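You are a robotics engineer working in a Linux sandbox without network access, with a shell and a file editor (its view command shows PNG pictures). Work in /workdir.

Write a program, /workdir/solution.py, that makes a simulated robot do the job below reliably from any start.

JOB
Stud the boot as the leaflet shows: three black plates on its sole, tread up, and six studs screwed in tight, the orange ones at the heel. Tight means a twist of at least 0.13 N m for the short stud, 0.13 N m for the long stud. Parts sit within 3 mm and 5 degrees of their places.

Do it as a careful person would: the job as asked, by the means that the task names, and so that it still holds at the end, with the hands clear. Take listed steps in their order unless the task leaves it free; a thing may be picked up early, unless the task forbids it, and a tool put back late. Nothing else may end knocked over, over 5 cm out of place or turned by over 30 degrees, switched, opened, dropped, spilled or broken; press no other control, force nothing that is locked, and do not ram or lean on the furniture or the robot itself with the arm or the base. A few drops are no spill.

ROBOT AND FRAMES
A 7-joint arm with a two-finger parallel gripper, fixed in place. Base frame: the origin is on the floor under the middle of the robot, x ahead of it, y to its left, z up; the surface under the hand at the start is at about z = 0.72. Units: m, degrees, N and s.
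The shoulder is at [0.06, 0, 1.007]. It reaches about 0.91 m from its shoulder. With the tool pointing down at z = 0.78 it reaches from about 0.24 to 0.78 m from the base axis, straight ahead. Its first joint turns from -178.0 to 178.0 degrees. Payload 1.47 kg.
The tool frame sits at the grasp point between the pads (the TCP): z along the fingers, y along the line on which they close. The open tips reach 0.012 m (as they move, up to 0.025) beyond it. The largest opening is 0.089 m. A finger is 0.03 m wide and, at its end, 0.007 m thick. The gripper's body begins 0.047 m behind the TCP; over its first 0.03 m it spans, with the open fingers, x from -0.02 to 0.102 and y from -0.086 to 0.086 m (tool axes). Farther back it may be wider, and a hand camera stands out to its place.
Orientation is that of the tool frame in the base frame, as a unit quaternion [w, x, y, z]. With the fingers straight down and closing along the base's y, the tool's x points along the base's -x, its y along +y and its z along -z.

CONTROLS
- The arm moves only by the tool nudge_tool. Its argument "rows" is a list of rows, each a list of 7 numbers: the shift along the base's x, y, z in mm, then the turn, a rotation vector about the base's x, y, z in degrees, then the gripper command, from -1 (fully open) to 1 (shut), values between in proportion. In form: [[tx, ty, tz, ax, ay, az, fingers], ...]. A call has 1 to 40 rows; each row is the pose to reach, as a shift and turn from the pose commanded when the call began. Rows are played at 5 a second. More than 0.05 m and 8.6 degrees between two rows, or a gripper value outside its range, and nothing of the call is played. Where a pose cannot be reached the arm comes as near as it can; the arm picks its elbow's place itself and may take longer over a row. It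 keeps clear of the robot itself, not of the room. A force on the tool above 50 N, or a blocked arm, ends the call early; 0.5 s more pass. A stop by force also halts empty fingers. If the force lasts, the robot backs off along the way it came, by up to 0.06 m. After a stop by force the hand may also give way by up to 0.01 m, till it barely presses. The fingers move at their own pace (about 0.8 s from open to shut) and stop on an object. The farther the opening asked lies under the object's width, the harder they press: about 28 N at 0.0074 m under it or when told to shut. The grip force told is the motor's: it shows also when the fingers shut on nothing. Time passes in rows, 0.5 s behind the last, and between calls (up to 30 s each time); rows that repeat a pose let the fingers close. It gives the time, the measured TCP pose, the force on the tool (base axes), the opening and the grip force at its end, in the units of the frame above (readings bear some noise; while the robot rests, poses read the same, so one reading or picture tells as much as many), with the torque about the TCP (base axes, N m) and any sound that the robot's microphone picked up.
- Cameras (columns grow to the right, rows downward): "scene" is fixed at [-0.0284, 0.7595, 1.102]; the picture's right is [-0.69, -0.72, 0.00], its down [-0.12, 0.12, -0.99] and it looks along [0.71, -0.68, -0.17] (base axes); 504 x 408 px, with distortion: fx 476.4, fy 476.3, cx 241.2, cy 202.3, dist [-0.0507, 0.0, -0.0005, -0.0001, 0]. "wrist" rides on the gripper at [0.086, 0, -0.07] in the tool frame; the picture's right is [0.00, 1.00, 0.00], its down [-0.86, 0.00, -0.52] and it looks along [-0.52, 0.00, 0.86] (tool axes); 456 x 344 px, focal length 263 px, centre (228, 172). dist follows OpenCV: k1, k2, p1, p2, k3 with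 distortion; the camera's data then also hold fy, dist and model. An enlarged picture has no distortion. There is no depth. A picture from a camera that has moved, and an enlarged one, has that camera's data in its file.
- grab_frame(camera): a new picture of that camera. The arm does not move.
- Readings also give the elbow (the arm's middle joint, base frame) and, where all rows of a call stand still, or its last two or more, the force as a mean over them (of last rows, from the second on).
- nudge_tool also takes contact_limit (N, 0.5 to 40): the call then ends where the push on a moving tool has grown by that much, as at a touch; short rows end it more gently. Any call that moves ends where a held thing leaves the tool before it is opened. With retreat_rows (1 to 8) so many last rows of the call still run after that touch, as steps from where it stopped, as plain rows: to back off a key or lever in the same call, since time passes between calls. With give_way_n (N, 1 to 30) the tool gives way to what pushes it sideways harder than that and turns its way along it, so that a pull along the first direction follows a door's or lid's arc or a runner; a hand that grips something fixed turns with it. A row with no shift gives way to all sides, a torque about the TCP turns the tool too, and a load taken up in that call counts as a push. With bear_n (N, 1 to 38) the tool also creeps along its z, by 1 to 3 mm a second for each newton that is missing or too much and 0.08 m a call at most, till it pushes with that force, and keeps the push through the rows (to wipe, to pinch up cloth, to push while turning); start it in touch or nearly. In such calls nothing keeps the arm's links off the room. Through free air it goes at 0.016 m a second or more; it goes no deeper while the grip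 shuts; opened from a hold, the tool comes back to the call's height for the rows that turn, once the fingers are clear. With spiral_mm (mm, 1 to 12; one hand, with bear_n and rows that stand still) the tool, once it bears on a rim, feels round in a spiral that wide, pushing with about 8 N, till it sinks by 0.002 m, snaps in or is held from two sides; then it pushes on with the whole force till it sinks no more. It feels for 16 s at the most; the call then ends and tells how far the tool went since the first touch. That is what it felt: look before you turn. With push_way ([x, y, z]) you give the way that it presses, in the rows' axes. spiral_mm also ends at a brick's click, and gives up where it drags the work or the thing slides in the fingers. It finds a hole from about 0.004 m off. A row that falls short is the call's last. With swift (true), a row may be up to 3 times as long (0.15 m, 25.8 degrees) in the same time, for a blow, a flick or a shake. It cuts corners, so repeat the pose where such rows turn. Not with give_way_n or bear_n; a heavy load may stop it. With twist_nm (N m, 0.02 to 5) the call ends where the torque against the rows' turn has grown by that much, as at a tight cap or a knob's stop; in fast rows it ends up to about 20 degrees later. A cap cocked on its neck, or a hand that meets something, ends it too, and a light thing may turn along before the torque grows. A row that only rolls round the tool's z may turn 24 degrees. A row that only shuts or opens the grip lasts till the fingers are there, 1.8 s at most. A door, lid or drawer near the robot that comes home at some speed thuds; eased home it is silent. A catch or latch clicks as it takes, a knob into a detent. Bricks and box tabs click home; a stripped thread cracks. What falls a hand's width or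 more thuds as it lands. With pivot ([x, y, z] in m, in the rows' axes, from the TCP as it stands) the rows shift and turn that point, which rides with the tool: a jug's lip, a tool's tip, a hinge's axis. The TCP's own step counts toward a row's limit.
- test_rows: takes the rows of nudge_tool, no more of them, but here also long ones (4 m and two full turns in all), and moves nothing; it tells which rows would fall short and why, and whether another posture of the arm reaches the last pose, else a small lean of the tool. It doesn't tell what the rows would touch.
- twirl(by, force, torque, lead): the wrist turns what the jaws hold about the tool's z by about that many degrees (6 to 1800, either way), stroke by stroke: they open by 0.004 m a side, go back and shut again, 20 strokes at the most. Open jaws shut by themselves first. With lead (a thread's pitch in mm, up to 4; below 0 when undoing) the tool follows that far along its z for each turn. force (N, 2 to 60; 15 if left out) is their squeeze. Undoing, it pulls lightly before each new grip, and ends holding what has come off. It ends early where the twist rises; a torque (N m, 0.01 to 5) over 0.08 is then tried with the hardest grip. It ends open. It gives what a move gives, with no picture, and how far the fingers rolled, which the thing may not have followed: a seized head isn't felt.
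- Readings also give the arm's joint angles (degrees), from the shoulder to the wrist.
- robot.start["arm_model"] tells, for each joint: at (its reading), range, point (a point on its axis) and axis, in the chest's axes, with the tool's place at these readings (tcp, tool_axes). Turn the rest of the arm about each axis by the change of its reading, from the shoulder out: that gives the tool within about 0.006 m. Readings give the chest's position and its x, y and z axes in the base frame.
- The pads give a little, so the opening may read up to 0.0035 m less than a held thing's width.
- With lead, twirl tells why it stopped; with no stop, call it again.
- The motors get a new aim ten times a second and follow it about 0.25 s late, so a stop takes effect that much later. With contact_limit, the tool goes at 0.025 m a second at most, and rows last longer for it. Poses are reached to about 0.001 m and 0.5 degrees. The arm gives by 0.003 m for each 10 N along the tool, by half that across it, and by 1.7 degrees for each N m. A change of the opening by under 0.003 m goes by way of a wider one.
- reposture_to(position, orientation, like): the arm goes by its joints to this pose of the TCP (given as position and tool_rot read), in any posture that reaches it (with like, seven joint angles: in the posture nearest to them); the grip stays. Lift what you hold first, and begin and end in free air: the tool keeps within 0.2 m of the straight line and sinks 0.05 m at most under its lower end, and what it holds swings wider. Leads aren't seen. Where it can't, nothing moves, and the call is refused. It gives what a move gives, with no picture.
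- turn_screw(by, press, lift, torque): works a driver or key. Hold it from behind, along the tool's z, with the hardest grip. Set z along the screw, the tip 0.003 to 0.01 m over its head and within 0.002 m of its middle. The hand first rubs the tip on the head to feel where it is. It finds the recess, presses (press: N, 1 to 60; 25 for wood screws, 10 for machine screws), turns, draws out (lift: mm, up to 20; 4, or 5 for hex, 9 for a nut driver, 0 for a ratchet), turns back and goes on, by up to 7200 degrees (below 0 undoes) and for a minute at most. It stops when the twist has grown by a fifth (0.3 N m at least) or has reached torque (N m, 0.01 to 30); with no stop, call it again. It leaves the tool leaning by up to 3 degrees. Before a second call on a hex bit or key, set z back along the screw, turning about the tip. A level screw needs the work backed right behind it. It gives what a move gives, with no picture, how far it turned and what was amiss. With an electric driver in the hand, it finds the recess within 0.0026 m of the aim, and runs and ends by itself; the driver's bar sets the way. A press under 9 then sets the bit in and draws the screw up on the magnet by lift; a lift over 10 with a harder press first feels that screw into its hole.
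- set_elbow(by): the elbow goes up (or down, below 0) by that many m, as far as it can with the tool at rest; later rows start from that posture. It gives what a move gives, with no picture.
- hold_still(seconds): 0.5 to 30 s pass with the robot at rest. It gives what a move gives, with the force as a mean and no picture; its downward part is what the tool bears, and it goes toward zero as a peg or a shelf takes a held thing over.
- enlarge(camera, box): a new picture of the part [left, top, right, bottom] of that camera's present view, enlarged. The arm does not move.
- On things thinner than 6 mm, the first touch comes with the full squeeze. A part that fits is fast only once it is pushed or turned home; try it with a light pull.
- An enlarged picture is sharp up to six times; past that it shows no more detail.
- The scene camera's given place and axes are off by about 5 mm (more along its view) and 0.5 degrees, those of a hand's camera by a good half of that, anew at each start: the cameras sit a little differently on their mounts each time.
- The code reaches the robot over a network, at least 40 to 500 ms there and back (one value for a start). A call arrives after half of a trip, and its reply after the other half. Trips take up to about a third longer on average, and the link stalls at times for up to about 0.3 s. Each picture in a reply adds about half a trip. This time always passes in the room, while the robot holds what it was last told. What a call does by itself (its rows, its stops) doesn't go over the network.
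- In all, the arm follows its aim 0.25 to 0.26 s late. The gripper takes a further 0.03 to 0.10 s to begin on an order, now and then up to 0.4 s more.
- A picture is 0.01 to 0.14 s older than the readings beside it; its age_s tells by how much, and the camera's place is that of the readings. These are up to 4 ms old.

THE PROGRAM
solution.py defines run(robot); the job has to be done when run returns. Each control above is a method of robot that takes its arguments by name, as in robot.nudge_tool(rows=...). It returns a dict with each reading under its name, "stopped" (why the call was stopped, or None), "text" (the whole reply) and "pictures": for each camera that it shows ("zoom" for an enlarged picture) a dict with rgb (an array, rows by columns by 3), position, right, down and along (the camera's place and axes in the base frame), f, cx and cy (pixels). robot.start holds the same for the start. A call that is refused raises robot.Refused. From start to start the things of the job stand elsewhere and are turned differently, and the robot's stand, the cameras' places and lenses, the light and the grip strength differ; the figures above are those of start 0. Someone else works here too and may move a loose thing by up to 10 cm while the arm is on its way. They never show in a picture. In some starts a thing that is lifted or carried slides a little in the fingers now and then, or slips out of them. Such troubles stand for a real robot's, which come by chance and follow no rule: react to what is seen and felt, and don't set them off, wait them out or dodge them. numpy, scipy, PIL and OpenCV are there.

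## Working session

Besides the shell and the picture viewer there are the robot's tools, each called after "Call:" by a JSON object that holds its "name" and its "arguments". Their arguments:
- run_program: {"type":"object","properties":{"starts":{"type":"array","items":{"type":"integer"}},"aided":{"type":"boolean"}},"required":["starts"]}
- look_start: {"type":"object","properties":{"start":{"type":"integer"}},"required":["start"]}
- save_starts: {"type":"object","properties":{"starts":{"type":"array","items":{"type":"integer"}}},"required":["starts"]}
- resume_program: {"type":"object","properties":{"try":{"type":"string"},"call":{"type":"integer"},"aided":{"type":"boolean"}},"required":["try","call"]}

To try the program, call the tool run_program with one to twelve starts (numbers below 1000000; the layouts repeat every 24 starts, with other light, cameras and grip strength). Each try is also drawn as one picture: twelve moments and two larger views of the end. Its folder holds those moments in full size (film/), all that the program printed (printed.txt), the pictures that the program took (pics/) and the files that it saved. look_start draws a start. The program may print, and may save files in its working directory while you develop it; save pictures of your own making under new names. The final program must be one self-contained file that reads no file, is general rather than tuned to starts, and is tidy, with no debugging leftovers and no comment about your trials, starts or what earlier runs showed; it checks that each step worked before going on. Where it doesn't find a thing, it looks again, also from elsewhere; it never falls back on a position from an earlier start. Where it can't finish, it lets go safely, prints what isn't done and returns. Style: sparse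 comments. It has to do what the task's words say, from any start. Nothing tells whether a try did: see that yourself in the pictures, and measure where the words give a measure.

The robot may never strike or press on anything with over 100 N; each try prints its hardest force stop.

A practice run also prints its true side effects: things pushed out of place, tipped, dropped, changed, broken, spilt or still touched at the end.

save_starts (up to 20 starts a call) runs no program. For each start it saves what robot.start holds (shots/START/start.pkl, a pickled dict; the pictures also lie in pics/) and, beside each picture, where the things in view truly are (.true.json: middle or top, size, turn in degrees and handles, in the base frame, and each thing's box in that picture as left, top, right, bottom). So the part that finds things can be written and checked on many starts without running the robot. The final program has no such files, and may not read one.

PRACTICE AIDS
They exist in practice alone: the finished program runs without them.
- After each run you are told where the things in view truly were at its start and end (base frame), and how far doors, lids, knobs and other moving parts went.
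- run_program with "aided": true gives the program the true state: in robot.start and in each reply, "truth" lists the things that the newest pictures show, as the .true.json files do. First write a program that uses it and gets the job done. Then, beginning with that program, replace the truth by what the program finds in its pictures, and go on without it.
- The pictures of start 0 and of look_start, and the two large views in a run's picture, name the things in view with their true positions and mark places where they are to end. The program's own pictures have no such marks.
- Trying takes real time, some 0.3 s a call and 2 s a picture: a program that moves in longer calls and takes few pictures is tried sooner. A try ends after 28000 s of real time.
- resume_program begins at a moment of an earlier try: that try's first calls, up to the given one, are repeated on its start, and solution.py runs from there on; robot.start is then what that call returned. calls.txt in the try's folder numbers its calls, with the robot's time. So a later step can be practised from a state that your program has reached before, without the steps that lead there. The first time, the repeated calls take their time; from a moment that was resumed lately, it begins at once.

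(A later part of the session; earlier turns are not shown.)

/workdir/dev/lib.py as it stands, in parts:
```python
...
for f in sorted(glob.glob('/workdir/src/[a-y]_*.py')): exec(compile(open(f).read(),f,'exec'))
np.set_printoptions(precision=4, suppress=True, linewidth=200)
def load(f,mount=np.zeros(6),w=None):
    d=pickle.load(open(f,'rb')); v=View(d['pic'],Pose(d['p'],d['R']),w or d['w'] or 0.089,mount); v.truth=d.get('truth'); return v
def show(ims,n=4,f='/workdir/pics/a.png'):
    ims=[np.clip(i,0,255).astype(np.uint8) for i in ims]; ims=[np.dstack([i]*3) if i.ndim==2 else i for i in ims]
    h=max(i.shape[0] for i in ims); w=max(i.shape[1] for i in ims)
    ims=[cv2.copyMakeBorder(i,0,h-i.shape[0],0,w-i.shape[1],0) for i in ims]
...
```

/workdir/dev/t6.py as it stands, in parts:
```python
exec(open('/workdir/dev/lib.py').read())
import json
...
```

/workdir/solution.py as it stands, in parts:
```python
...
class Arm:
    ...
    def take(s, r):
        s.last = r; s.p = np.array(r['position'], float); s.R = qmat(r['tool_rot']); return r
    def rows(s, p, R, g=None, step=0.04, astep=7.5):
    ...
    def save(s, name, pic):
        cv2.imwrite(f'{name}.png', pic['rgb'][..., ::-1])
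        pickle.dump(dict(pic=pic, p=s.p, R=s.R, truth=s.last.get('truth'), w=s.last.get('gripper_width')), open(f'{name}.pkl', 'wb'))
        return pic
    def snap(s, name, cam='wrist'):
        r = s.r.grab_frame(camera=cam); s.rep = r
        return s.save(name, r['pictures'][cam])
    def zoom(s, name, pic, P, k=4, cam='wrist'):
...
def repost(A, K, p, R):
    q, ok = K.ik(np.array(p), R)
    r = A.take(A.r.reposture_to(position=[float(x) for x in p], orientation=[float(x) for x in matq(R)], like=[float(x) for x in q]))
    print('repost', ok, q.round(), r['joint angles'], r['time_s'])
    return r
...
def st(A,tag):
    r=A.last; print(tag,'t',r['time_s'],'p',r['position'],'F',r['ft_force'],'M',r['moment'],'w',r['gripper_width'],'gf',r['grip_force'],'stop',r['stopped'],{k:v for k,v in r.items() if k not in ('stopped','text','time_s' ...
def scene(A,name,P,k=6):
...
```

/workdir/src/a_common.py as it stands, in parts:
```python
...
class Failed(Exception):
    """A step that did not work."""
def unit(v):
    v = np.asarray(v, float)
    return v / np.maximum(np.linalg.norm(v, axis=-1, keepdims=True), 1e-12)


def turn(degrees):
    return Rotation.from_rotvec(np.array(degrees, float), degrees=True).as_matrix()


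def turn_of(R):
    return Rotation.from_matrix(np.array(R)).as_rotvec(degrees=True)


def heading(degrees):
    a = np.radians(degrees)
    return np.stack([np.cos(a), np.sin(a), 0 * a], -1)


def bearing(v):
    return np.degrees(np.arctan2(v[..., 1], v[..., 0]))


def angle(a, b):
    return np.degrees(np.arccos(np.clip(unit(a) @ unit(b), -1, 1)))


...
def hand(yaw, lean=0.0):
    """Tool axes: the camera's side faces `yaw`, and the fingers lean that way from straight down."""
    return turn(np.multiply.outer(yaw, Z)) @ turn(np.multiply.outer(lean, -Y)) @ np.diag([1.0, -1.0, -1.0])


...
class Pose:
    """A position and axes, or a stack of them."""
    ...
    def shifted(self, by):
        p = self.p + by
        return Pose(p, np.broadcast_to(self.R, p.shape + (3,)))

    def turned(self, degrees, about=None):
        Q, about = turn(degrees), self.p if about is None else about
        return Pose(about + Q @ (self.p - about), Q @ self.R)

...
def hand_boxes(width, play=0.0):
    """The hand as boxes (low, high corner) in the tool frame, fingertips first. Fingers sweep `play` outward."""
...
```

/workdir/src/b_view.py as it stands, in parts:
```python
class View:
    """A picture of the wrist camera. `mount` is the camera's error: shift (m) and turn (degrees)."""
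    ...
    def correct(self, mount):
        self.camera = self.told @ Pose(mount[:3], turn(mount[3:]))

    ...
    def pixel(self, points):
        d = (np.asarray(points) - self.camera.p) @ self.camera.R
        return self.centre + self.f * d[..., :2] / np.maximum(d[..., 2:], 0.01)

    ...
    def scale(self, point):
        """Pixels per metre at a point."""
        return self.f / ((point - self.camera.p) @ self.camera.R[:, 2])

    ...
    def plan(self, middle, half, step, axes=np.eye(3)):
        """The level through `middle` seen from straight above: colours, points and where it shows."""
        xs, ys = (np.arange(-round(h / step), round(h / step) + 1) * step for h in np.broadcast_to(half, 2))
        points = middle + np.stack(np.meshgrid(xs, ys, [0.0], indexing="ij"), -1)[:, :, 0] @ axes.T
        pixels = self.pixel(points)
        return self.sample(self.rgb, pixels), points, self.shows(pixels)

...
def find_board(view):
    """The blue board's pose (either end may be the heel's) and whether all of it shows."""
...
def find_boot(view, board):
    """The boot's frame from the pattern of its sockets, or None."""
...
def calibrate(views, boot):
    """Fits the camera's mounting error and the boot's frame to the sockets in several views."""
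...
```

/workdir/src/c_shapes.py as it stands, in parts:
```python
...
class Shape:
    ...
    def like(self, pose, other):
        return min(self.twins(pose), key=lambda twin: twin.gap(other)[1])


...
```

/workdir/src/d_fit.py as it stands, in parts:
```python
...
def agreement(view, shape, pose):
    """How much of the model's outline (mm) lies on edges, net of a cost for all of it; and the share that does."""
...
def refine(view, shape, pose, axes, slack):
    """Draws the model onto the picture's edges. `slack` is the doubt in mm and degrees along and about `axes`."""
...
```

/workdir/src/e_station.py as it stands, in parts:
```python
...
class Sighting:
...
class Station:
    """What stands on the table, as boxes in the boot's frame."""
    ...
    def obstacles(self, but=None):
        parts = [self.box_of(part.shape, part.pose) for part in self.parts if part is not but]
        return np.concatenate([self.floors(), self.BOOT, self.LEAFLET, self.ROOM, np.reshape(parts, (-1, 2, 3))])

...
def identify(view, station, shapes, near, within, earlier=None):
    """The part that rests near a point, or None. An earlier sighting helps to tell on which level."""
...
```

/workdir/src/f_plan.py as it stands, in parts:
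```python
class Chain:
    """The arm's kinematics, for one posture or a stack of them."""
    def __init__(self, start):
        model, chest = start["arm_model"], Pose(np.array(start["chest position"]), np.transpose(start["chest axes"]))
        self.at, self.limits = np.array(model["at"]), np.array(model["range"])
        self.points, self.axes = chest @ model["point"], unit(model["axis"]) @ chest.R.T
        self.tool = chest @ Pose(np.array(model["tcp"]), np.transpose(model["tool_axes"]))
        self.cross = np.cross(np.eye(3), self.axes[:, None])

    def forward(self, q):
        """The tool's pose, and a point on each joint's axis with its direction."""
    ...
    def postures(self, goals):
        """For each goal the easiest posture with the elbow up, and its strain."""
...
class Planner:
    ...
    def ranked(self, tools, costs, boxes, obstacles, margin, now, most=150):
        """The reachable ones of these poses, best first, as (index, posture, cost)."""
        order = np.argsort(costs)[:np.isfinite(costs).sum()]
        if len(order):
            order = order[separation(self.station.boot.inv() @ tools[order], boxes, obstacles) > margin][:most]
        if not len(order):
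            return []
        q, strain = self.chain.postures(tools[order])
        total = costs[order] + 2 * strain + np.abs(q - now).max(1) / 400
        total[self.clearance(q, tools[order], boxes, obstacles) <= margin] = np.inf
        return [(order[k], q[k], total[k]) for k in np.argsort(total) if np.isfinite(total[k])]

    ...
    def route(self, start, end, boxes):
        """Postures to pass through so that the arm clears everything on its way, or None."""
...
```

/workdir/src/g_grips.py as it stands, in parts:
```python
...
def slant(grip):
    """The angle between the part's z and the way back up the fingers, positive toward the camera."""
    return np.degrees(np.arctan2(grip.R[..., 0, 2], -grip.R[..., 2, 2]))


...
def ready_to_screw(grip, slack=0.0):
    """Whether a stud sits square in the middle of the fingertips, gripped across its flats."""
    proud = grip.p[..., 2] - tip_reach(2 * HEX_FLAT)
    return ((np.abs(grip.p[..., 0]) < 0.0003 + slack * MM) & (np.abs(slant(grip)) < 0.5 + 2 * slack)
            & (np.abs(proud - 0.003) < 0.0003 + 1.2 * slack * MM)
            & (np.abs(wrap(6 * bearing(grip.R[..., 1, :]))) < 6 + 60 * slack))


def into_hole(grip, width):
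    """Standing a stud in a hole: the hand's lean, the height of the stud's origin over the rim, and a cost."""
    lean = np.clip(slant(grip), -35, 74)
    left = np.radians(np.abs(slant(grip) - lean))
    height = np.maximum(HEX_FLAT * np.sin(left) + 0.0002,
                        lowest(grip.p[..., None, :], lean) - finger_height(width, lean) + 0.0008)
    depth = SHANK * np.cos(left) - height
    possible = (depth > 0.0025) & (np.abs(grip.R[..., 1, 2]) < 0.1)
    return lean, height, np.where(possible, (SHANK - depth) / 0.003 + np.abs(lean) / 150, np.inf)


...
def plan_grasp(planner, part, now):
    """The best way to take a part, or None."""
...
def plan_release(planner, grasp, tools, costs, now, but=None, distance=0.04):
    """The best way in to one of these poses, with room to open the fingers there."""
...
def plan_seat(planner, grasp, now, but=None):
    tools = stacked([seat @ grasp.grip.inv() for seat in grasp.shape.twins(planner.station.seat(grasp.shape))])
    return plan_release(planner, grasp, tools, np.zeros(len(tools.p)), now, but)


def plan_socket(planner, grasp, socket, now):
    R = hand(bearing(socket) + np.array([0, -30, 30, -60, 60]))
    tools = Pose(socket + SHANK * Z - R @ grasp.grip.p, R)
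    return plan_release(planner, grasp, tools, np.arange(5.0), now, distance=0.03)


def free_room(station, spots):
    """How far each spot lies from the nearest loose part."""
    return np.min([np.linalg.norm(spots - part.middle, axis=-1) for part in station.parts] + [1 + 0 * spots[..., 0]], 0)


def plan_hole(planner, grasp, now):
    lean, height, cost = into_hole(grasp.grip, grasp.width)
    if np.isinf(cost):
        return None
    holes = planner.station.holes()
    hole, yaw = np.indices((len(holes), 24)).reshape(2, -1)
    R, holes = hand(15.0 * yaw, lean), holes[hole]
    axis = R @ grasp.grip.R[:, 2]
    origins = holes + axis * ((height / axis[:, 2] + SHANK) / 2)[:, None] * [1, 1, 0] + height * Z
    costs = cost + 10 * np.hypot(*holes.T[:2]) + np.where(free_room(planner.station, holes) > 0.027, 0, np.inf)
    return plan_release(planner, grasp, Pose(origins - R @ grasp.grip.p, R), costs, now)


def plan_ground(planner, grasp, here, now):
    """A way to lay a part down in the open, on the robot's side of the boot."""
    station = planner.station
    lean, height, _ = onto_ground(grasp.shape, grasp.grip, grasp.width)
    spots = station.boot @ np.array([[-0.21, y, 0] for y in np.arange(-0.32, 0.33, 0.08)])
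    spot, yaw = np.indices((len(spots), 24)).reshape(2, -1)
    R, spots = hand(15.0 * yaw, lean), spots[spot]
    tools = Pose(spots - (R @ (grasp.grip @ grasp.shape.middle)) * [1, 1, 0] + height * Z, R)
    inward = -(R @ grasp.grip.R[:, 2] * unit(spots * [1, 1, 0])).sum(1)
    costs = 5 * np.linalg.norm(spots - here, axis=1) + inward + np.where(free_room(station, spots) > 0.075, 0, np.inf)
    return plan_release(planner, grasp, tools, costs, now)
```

```bash
cd /workdir && python3 - <<'E'
s=open('/workdir/src/f_plan.py').read()
s=s.replace("total = costs[order] + 2 * strain + np.abs(q - now).max(1) / 400","far = np.abs(q - now).max(1)\n        total = costs[order] + 2 * strain + far / 400 + np.clip(far / 20 - 0.5, 0, 1)")
open('/workdir/src/f_plan.py','w').write(s)
s=open('/workdir/src/g_grips.py').read()
s=s.replace("def into_hole(grip, width):","def into_hole(grip, width, steepest=74):").replace("np.clip(slant(grip), -35, 74)","np.clip(slant(grip), -35, steepest)")
s=s.replace("possible = (depth > 0.0025)","possible = (depth > 0.0018)")
a=s.index("def plan_hole"); b=s.index("def plan_ground")
s=s[:a]+'''def plan_hole(planner, grasp, now):
    hole, yaw = np.indices((len(HOLES), 24)).reshape(2, -1)
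    holes = planner.station.holes()[hole]
    costs = 10 * np.hypot(*holes.T[:2]) + np.where(free_room(planner.station, holes) > 0.027, 0, np.inf)
    for steepest in (74, 70, 66):
        lean, height, cost = into_hole(grasp.grip, grasp.width, steepest)
        if np.isfinite(cost):
            R = hand(15.0 * yaw, lean)
            axis = R @ grasp.grip.R[:, 2]
            origins = holes + axis * ((height / axis[:, 2] + SHANK) / 2)[:, None] * [1, 1, 0] + height * Z
            way = plan_release(planner, grasp, Pose(origins - R @ grasp.grip.p, R), costs, now)
            if way:
                return way
    return None


'''+s[b:]
open('/workdir/src/g_grips.py','w').write(s)
E
cat > src/h_arm.py <<'E'
class Arm:
    """The robot's controls. Rows are relative to the commanded pose, so that pose is kept as `aim`."""

    def __init__(self, robot):
        self.robot, self.mount, self.opening = robot, np.zeros(6), FULL_OPEN
        self.read(robot.start)
        self.aim, self.picture = self.tool, robot.start["pictures"]["wrist"]
        self.wide = View(self.picture, self.tool, self.width, self.mount)
        self.eye = self.tool.inv() @ self.wide.told

    def read(self, reply):
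        self.tool = Pose(np.array(reply["position"]), Rotation.from_quat(np.roll(reply["tool_rot"], -1)).as_matrix())
        self.q, self.width = np.array(reply["joint angles"]), reply["gripper_width"]
        self.stopped = reply["stopped"]
        self.reply = reply  # DEV
        if self.stopped: log("   stopped:", self.stopped, reply.get("ft_force"))  # DEV
        if "sound" in reply["text"]: log("   sound:", [l for l in reply["text"].splitlines() if "sound" in l])  # DEV
        return reply

    def move(self, goal, step=0.015, rest=2, **limits):
        """Goes straight to a pose; returns whether it got there unhindered."""
        row = np.r_[(goal.p - self.aim.p) / MM, turn_of(goal.R @ self.aim.R.T)]
        distance, degrees = self.aim.gap(goal)
        count = int(np.clip(np.ceil(max(distance / step, degrees / 6)), 1, 36))
        rows = [[*(row * min(k / count, 1)).tolist(), 1 - 2 * float(self.opening) / FULL_OPEN]
                for k in range(1, count + rest + 1)]
        self.read(self.robot.nudge_tool(rows=rows, **limits))
        there = not self.stopped and self.tool.gap(goal)[0] < 0.005
        self.aim = goal if there else self.tool
        return there

    def shift(self, by, **options):
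        return self.move(self.aim.shifted(by), **options)

    def settle(self, goal, **limits):
        """Goes to a pose and works off the error that friction in the joints leaves."""
        there = self.move(goal, **limits)
        for _ in range(5):
            distance, degrees = self.tool.gap(goal)
            if not there or (distance < 0.00035 and degrees < 0.4):
                break
            there = self.move(self.aim.turned(0.7 * turn_of(goal.R @ self.tool.R.T))
                              .shifted(0.7 * (goal.p - self.tool.p)), rest=1, **limits)
        log("   settle", _, ((self.tool.p - goal.p) / MM).round(1), round(self.tool.gap(goal)[1], 2))  # DEV
        return there

    def grip(self, opening):
        self.opening = min(opening, FULL_OPEN)
        self.move(self.aim)

    def reposture(self, pose, like):
        quaternion = np.roll(Rotation.from_matrix(pose.R).as_quat(), 1)
        self.read(self.robot.reposture_to(position=pose.p.tolist(), orientation=quaternion.tolist(), like=like.tolist()))
        self.aim = self.tool if self.stopped else pose
        if np.abs(self.q - like).max() > 6: log("   posture off", like.round(), self.q)  # DEV
        if self.stopped:
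            raise Failed(f"the arm was stopped on its way ({self.stopped})")

    def twirl(self, **options):
        """Returns how far the fingers rolled and whether the twist reached the torque."""
        reply = self.read(self.robot.twirl(**options))
        log("   twirl", options, {k: v for k, v in reply.items() if k in ("fingers rolled", "strokes", "position", "moment", "ft_force", "gripper_width", "time_s")})  # DEV
        self.aim, self.opening = self.tool, self.width
        return reply["fingers rolled"], "torque" in (self.stopped or "")

    def look(self, point=None, radius=0.0):
        """A picture of everything, or an enlarged one of what lies round a point."""
        if point is None:
            picture = self.read(self.robot.grab_frame(camera="wrist"))["pictures"]["wrist"]
        else:
            wide = self.wide
            wide.told = self.tool @ self.eye
            wide.correct(self.mount)
            size = wide.size * np.clip(2 * radius * wide.scale(point) / wide.size[1], 1 / 6, 1)
            corner = np.clip(wide.pixel(point) - size / 2, 0, wide.size - size)
            box = np.r_[corner, corner + size].round().astype(int).tolist()
            picture = self.read(self.robot.enlarge(camera="wrist", box=box))["pictures"]["zoom"]
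        view = View(picture, self.tool, self.width, self.mount)
        dump(view, picture, self)  # DEV
        return view

    def viewing(self, point, R, distance, slope=(0.0, -0.16)):
        """Tool poses with axes R from which the camera sees a point at this distance and slope off its axis."""
        return Pose(point - R @ (self.eye @ (distance * unit([*slope, 1]))), R)
E
cat > src/i_job.py <<'E'
TIGHT = 0.2
PITCH = 1.0
VANTAGES = np.array([[x, y, MAT] for x, y in (
    (-0.02, -0.28), (-0.16, -0.26), (-0.02, 0.26), (-0.2, 0.0), (0.14, -0.05), (-0.2, 0.28), (0.1, -0.33))])
# Views of the sockets: yaw, lean, distance, and the slope at which the camera sees them.
SOCKET_VIEWS = ((0, 25, 0.19, (0, -0.16)), (0, 31, 0.26, (0.3, -0.3)), (0, 31, 0.26, (-0.3, -0.3)),
                (0, 0, 0.18, (0, -0.16)), (95, 0, 0.2, (0, -0.25)), (45, 15, 0.2, (0, -0.25)),
                (-45, 15, 0.2, (0, -0.25)), (-95, 0, 0.2, (0, -0.25)))


class Job:
    def __init__(self, robot):
        self.arm, self.chain, self.refused = Arm(robot), Chain(robot.start), robot.Refused
        self.station = self.planner = self.held = self.way = None
        self.fitted, self.lost_at = {}, {}

    # Getting about

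    def travel(self, posture, pose=None):
        self.back_out()
        boxes = self.held.boxes() if self.held else hand_boxes(self.arm.width)
        stops = self.planner.route(self.arm.q, posture, boxes)
        if stops is None:
            raise Failed("there is no clear way")
        for stop in stops:
            self.arm.reposture(pose if pose and stop is posture else self.chain.forward(stop)[0], stop)
            self.check_hold()
        self.arm.move(self.arm.aim, rest=1)

    def back_out(self):
        """Leaves a work pose the way the hand came."""
        way, self.way = self.way, None
        if way:
            self.arm.shift(max(way.above.p[2] - self.arm.tool.p[2], 0.004) * Z, step=0.006, rest=0)
            self.arm.move(way.standoff)

    def go_in(self, way, short):
        """Comes to rest `short` above the goal."""
        self.way = way
        if self.arm.aim.gap(way.standoff)[0] > 0.002:
            self.arm.move(way.standoff, rest=0)
        arrived = (self.arm.move(way.above, rest=0, contact_limit=8)
                   and self.arm.settle(way.goal.shifted(short * Z), contact_limit=5))
        self.check_hold()
        if not arrived:
            raise Failed("the hand met something on its way in")

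    def stands_at(self, way):
        distance, degrees = self.arm.tool.gap(way.standoff)
        return distance < 0.025 and degrees < 12

    def view_from(self, tools, costs):
        """Goes to the best of these poses that can be reached; returns whether there is one."""
        boxes = self.held.boxes() if self.held else hand_boxes(self.arm.width)
        for k, posture, _ in self.planner.ranked(tools, costs, boxes, self.station.obstacles(), 0.015, self.arm.q):
            self.travel(posture, tools[k])
            return True
        return False

    def look_down_at(self, point, distance):
        yaw, lean = np.array(list(itertools.product((0, -25, 25), (31, 40, 50, 60))), float).T
        tools = self.arm.viewing(point, hand(bearing(point) / 2 + yaw, lean), distance)
        return self.view_from(tools, np.abs(yaw) / 20 + lean / 8)

    # Finding things

    def set_station(self, boot):
        self.station = Station(boot)
        self.planner = Planner(self.chain, self.station)

    def find_station(self):
        for x, y, z in ((0.4, 0.08, 1.2), (0.36, -0.1, 1.24), (0.36, 0.26, 1.24), (0.28, 0.08, 1.28)):
            pose = Pose(np.array([[x, y, z]]), hand(np.zeros(1), 40))
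            self.arm.reposture(pose[0], self.chain.postures(pose)[0][0])
            self.arm.move(self.arm.aim, rest=1)
            board, whole = find_board(self.arm.look())
            if whole:
                break
        else:
            raise Failed("the board was not found")
        self.set_station(board if board.R[0, 0] > 0 else board.turned(180 * Z))
        middle = board.p + RING * Z
        boot = self.look_down_at(middle, 0.28) and find_boot(self.arm.look(middle, 0.11), self.station.boot)
        if not boot:
            raise Failed("the boot's sockets were not found")
        self.set_station(boot)
        middle, views = (boot @ SOCKETS).mean(0), []
        for yaw, lean, distance, slope in SOCKET_VIEWS:
            if self.view_from(self.arm.viewing(middle, hand([yaw], lean), distance, slope), np.zeros(1)):
                views.append(self.arm.look(middle, 0.115 if abs(yaw) > 30 else 0.09))
        self.arm.mount, boot = calibrate(views, boot)
        log("mount", (self.arm.mount * [1e3, 1e3, 1e3, 1, 1, 1]).round(2), "boot", boot.p.round(4), bearing(boot.R[:, 0]).round(2), len(views))  # DEV
        self.set_station(boot)

    def measure_block(self):
        block = self.station.block
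        if self.look_down_at(block.p, 0.22):
            view = self.arm.look(block.p, 0.1)
            pose = refine(view, BLOCK, block, np.eye(3), [2, 2, 0.1, 0.1, 0.1, 1])
            log("block", ((pose.p - block.p) / MM).round(1), agreement(view, BLOCK, pose))  # DEV
            if agreement(view, BLOCK, pose)[1] > 0.6:
                self.station.block = pose

    def loose(self, shape):
        return [part for part in self.station.parts if part.shape is shape and part not in self.fitted.values()]

    def inspect(self, shapes, near, within, earlier=None):
        """Looks closely at a place and notes the part that rests there."""
        radius = within + (0.02 if isinstance(shapes[0], Stud) else 0.05)
        seen = identify(self.arm.look(near, radius), self.station, shapes, near, within, earlier)
        log("  inspect", rel(self, near), seen and (seen.shape.name, round(seen.tilt), rel(self, seen.middle), round(bearing(seen.pose.R[:, 0]))))  # DEV
        if earlier:
            self.station.parts.remove(earlier)
        if seen and not any(part.shape is seen.shape and np.linalg.norm(part.middle - seen.middle) < 0.012
                            for part in self.station.parts):
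            self.station.parts.append(seen)
            return seen
        return None

    def search(self, shape):
        """Looks from one place after another until a loose part of this shape is known."""
        studs = isinstance(shape, Stud)
        shapes, total, spots, size = ((LONG, SHORT), 6, stud_spots, 0.018) if studs else (PLATES, 3, plate_spots, 0.025)
        places = self.station.boot @ VANTAGES
        likely = self.lost_at.pop(shape, places[0 if studs else 2])
        self.back_out()
        self.arm.grip(FULL_OPEN)

        def known():
            return [part for part in self.station.parts if part.shape in shapes]

        for visit, place in enumerate(sorted(places, key=lambda p: np.linalg.norm(p - likely))):
            if self.look_down_at(place, 0.38):
                for spot in spots(self.arm.look(), self.station)[:12]:
                    if len(known()) < total and all(np.linalg.norm(spot - p.middle) > size for p in known()):
                        self.inspect(shapes, spot, size)
            if self.loose(shape) and (visit or len(known()) >= total):
                return
        if self.look_down_at(self.station.boot @ (SOLE * Z), 0.25):
            for x, y in itertools.product((-0.025, 0.025), np.arange(-0.125, 0.13, 0.05)):
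                if not self.loose(shape):
                    self.inspect([shape], self.station.boot @ np.array([x, y, PLATE_TOP + 0.005]), 0.028)
        if not self.loose(shape):
            self.station.parts = list(self.fitted.values())
            raise Failed(f"no {shape.name} was found")

    # Taking and carrying

    def check_hold(self):
        if self.held and self.arm.width < self.held.width - 0.006:
            shape, self.held = self.held.shape, None
            self.lost_at[shape] = self.arm.tool.p
            raise Failed(f"the {shape.name} slipped out")

    def take(self, shape):
        """Picks up a part of this shape."""
        part, fresh = None, False
        for _ in range(6):
            if not self.loose(shape):
                self.search(shape)
            plans = [(plan_grasp(self.planner, p, self.arm.q), p) for p in ([part] if part else self.loose(shape))]
            plans = [plan for plan in plans if plan[0]]
            if not plans:
                self.station.parts = [p for p in self.station.parts if p not in self.loose(shape)]
                raise Failed(f"no {shape.name} can be gripped")
            grasp, part = min(plans, key=lambda plan: plan[0].cost)
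            log(f" grasp {shape.name} t{part.tilt:.0f}", rel(self, part.middle), f"cost {grasp.cost:.1f} w{grasp.width / MM:.0f} play {grasp.play / MM} slant {slant(grasp.grip):.0f} lean {angle(grasp.way.goal.R[:, 2], -Z):.0f}", grasp.way.posture.round())  # DEV
            if fresh and self.stands_at(grasp.way):
                return self.close_on(part, grasp)
            self.back_out()
            self.arm.grip(grasp.width + 2 * grasp.play)
            self.travel(grasp.way.posture, grasp.way.standoff)
            self.lost_at[shape] = part.middle
            part, fresh = self.inspect([shape], part.middle, 0.012, part), True
        raise Failed(f"the {shape.name} could not be lined up")

    def close_on(self, part, grasp):
        arm = self.arm
        if abs(arm.opening - min(grasp.width + 2 * grasp.play, FULL_OPEN)) > MM:
            arm.grip(grasp.width + 2 * grasp.play)
        self.station.parts.remove(part)
        self.go_in(grasp.way, 0.002)
        arm.shift(-0.002 * Z, contact_limit=5)
        grasp.grip = grasp.grip.shifted((arm.tool.inv() @ part.pose.p - grasp.grip.p) * [1, 0, 1])
        log("   at grasp", ((arm.tool.p - grasp.way.goal.p) / MM).round(1))  # DEV
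        arm.grip(0)
        log("   width", arm.width)  # DEV
        if abs(arm.width - grasp.width) > 0.004:
            arm.grip(grasp.width + 2 * grasp.play)
            raise Failed(f"the fingers did not close on the {part.shape.name}")
        self.held = grasp
        self.back_out()
        self.feel_grip()

    def feel_grip(self):
        """Sees how the part now sits in the fingers."""
        self.check_hold()
        held, tool = self.held, self.arm.tool
        expected = tool @ held.grip
        view = self.arm.look(expected @ held.shape.middle, 0.022 if isinstance(held.shape, Stud) else 0.05)
        self.check_hold()
        pose = find_in_hand(view, held.shape, expected)
        log("  in hand", pose and (((tool.inv() @ pose).p - held.grip.p) / MM).round(1), pose and turn_of((tool.inv() @ pose).R @ held.grip.R.T).round(1), pose and np.round(agreement(view, held.shape, pose), 2), self.arm.width)  # DEV
        if pose is None:
            raise Failed(f"the {held.shape.name} is not seen in the hand")
        held.grip = tool.inv() @ pose

    def carry(self, choose):
        """Carries the part to the place that `choose` plans for its grip, and does what it says there."""
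        checked = False
        for _ in range(5):
            action, way = choose()
            log(" carry", action.__name__, rel(self, way.goal.p), round(angle(way.goal.R[:, 2], -Z)), way.posture.round())  # DEV
            if checked and self.stands_at(way):
                return action(way)
            self.travel(way.posture, way.standoff)
            self.feel_grip()
            checked = True
        raise Failed(f"the {self.held.shape.name} keeps sliding in the fingers")

    def let_go(self, play):
        """Opens and backs out; returns the part's shape and where it was left."""
        held, self.held = self.held, None
        middle = self.lost_at[held.shape] = self.arm.tool @ (held.grip @ held.shape.middle)
        self.arm.grip(held.width + 2 * play)
        self.back_out()
        return held.shape, middle

    def lower_into(self, way, depth):
        """Lowers the part until it touches, feeling round if it meets a rim; returns whether it went in."""
        self.go_in(way, depth + 0.0015)
        start = self.arm.aim
        for aside in (0 * X, *(0.0012 * heading([0, 90, 180, 270]))):
            if aside.any():
                self.arm.move(start)
                self.arm.move(start.shifted(aside))
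            self.arm.shift(-(depth + 0.0025) * Z, step=0.0015, rest=1, contact_limit=3)
            log("   lowered", ((self.arm.tool.p - way.goal.p) / MM).round(1), self.arm.reply["ft_force"])  # DEV
            self.check_hold()
            if self.arm.tool.p[2] < way.goal.p[2] + max(0.4 * depth, 0.001):
                return True
        return False

    # Putting down

    def interim(self):
        """A place from which the part can be taken with a better grip."""
        way = isinstance(self.held.shape, Stud) and plan_hole(self.planner, self.held, self.arm.q)
        if way:
            return self.stand_in_hole, way
        way = plan_ground(self.planner, self.held, self.arm.tool.p, self.arm.q)
        if way:
            return self.lay_down, way
        raise Failed(f"there is no place for the {self.held.shape.name}")

    def stand_in_hole(self, way):
        foot = ((way.goal @ self.held.grip) @ self.held.shape.hull)[:, 2].min()
        if not self.lower_into(way, self.station.holes()[0, 2] - foot):
            raise Failed("the stud does not enter the block")
        shape, middle = self.let_go(0.0035)
        self.inspect([shape], middle, 0.015)

    def lay_down(self, way):
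        self.go_in(way, 0.003)
        self.arm.shift(-0.004 * Z, step=0.0015, contact_limit=3)
        shape, middle = self.let_go(0.005)
        self.inspect([shape], middle, 0.02)

    # The steps

    def seated(self, plate):
        seat = self.station.seat(plate)
        view = self.arm.look(seat.p, 0.05)
        pose = refine(view, plate, seat, np.eye(3), [1.5, 1.5, 1.5, 2, 2, 2])
        distance, degrees = pose.gap(seat)
        log("  seated?", plate.name, ((pose.p - seat.p) / MM).round(1), turn_of(pose.R @ seat.R.T).round(1), np.round(agreement(view, plate, pose), 2))  # DEV
        return agreement(view, plate, pose)[1] > 0.55 and distance < 0.0025 and degrees < 4

    def fit_plate(self, plate):
        def seat(way):
            if not self.lower_into(way, plate.top):
                raise Failed(f"the {plate.name} does not go over its sockets")
            self.let_go(0.003)
            if not self.seated(plate):
                self.inspect([plate], self.station.seat(plate) @ plate.middle, 0.03)
                raise Failed(f"the {plate.name} does not lie flat on the sole")
            self.fitted[plate] = Sighting(plate, self.station.seat(plate))
            self.station.parts.append(self.fitted[plate])

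        def choose():
            way = plan_seat(self.planner, self.held, self.arm.q)
            return (seat, way) if way else self.interim()

        self.take(plate)
        self.carry(choose)

    def stud_height(self, shape, socket):
        """How far the stud in a socket stands proud of its plate, or None if none stands there."""
        view = self.arm.look(socket + 0.008 * Z, 0.025)
        fits = []
        for height, roll in itertools.product(np.arange(0, 8) * MM, range(0, 60, 10)):
            pose = Pose(socket + height * Z, turn(roll * Z))
            fits.append((agreement(view, shape, pose)[0], pose))
        fits = [refine(view, shape, pose, np.eye(3), [0.15, 0.15, 2, 0.5, 0.5, 8])
                for _, pose in sorted(fits, key=lambda fit: -fit[0])[:4]]
        pose = max(fits, key=lambda fit: agreement(view, shape, fit)[0])
        log("  stud", ((pose.p - socket) / MM).round(1), np.round(agreement(view, shape, pose), 2))  # DEV
        return pose.p[2] - socket[2] if agreement(view, shape, pose)[1] > 0.55 else None

    def fit_stud(self, index):
        shape = LONG if index < 2 else SHORT
        socket = self.station.boot @ (SOCKETS[index] + (PLATE_TOP - RING) * Z)

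        def screw(way):
            arm = self.arm
            self.go_in(way, 0.0025)
            arm.shift(-0.005 * Z, step=0.001, rest=1, contact_limit=3)
            log("   touch", ((arm.tool.p - way.goal.p) / MM).round(1), arm.reply["ft_force"])  # DEV
            self.check_hold()
            self.held, self.lost_at[shape] = None, socket
            for _ in range(4):
                rolled, tight = arm.twirl(by=900, lead=PITCH, torque=TIGHT)
                height = self.stud_height(shape, socket)
                if tight or height is None:
                    break
            self.back_out()
            height = self.stud_height(shape, socket)
            if not tight or height is None or height > 0.0015:
                raise Failed(f"the {shape.name} did not screw in")
            self.fitted[index] = Sighting(shape, Pose(socket, np.eye(3)))
            self.station.parts.append(self.fitted[index])

        def choose():
            way = ready_to_screw(self.held.grip, 1.0) and plan_socket(self.planner, self.held, socket, self.arm.q)
            return (screw, way) if way else self.interim()

        self.take(shape)
        self.carry(choose)

    def recover(self):
        """Gets the hand empty and into free air."""
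        self.back_out()
        if self.held:
            self.carry(self.interim)

    def do(self, step, done, attempts=10):
        for _ in range(attempts):
            try:
                self.recover()
                step()
            except (Failed, self.refused) as trouble:
                print("Trying again:", trouble)
            if done():
                return
        raise Failed("too many attempts")

    def work(self):
        self.do(self.find_station, lambda: self.arm.mount.any(), 3)
        for plate in PLATES:
            self.do(lambda: self.fit_plate(plate), lambda: plate in self.fitted)
        self.measure_block()
        for index in range(len(SOCKETS)):
            self.do(lambda: self.fit_stud(index), lambda: index in self.fitted)

    def finish(self):
        self.recover()
        self.look_down_at(self.station.boot @ (SOLE * Z), 0.3)


def run(robot):
    job = Job(robot)
    try:
        job.work()
        print("The boot is studded.")
    except (Failed, robot.Refused) as trouble:
        print("Not done:", trouble)
    job.finish()
E
cat >> src/d_fit.py <<'E'


def find_in_hand(view, shape, expected):
    """The pose of a held part, which may have slid between the pads, or None."""
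    axes, middle = view.tool.R, expected @ shape.middle
    across = unit(np.cross(axes[:, 1], middle - view.camera.p))
    rolls = [expected.R[:, 2] * roll for roll in ((0, -30, -15, 15) if isinstance(shape, Stud) else (0,))]

    def score(pose):
        return agreement(view, shape, pose)[0]

    def best_of(starts, slack):
        starts = sorted(starts, key=score)[-3:]
        return max((refine(view, shape, start, axes, slack) for start in starts), key=score)

    spin = 5 if isinstance(shape, Stud) else 1
    slides = [across * shift * MM for shift in range(-10, 11)]
    steady = best_of([expected.turned(roll).shifted(axes[:, 0] * shift * MM) for roll in rolls for shift in (-1, 0, 1)],
                     [1.5, 0.3, 0.15, 0.7, 1.5, spin])
    slid = best_of([expected.turned(roll).turned(axes[:, 1] * tip, middle).shifted(slide)
                    for roll in rolls for tip in range(-24, 25, 8) for slide in slides], [4, 0.3, 4, 1, 6, spin])
    slid = refine(view, shape, slid, axes, [4, 0.3, 4, 1, 6, spin])
    pose = slid if score(slid) > 1.15 * score(steady) + 3 else steady
    return pose if agreement(view, shape, pose)[1] > 0.5 else None
E
cat > src/z_dev.py <<'E'
import pickle as _pk, time as _tm
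_T0 = _tm.time(); _N = [0]; _ARM = [None]
np.set_printoptions(precision=4, suppress=True, linewidth=200, legacy="1.25")
def log(*a):
    print(f"[{_ARM[0].reply['time_s'] if _ARM[0] else 0:6.0f} #{_N[0]}]", *a, flush=True)
def rel(job, p): return ((job.station.boot.inv() @ p) / MM).round(1)
def dump(view, picture, arm):
    _ARM[0] = arm; _N[0] += 1
    pic = dict(picture); pic["rgb"] = cv2.imencode(".png", picture["rgb"])[1]
    _pk.dump(dict(pic=pic, p=arm.tool.p, R=arm.tool.R, w=arm.width, mount=arm.mount, truth=arm.reply.get("truth")), open(f"v{_N[0]:03d}.pkl", "wb"))
E
cat > dev/build.py <<'E'
import glob,sys,re
final='final' in sys.argv
parts=[open(f).read().rstrip('\n') for f in sorted(glob.glob('/workdir/src/[a-y]_*.py'))]
s='\n\n\n'.join(parts)+'\n'
if final: s=''.join(l for l in s.splitlines(True) if not l.rstrip().endswith('# DEV'))
else:
    s+='\n\n'+open('/workdir/src/z_dev.py').read()
    for f in sys.argv[1:]: s+='\n\n'+open(f).read()
open('/workdir/solution.py','w').write(s); compile(s,'s','exec'); print(len(s.splitlines()),'lines')
E
python3 - <<'E'
s=open('/workdir/dev/lib.py').read()
s=s.replace("""    d=pickle.load(open(f,'rb')); v=View""","""    d=pickle.load(open(f,'rb'))
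    if d['pic']['rgb'].ndim<3: d['pic']['rgb']=cv2.imdecode(d['pic']['rgb'],1)
    if 'mount' in d and not np.any(mount): mount=d['mount']
    v=View""")
s=s.replace("np.set_printoptions(precision=4, suppress=True, linewidth=200)","np.set_printoptions(precision=4, suppress=True, linewidth=200,legacy='1.25')\nlog=print")
open('/workdir/dev/lib.py','w').write(s)
E
python3 dev/build.py; python3 -c "import numpy; print(numpy.__version__)"; cat > dev/t8.py <<'E'
exec(open('/workdir/dev/lib.py').read())
for s in (18,23): print(find_board(load(f'/workdir/runs/009_start{s}/over.pkl')))
E
python3 dev/t8.py; df -h /workdir | tail -1
```

```text
1471 lines
2.3.5
(Pose(p=array([0.6022, 0.2198, 0.72  ]), R=array([[-1.    , -0.0075,  0.    ],
       [ 0.0075, -1.    ,  0.    ],
       [ 0.    ,  0.    ,  1.    ]])), True)
(Pose(p=array([ 0.6042, -0.0793,  0.72  ]), R=array([[-1., -0.,  0.],
       [ 0., -1.,  0.],
       [ 0.,  0.,  1.]])), True)
/dev/vda        252G  1.7G   80G   2% /
```

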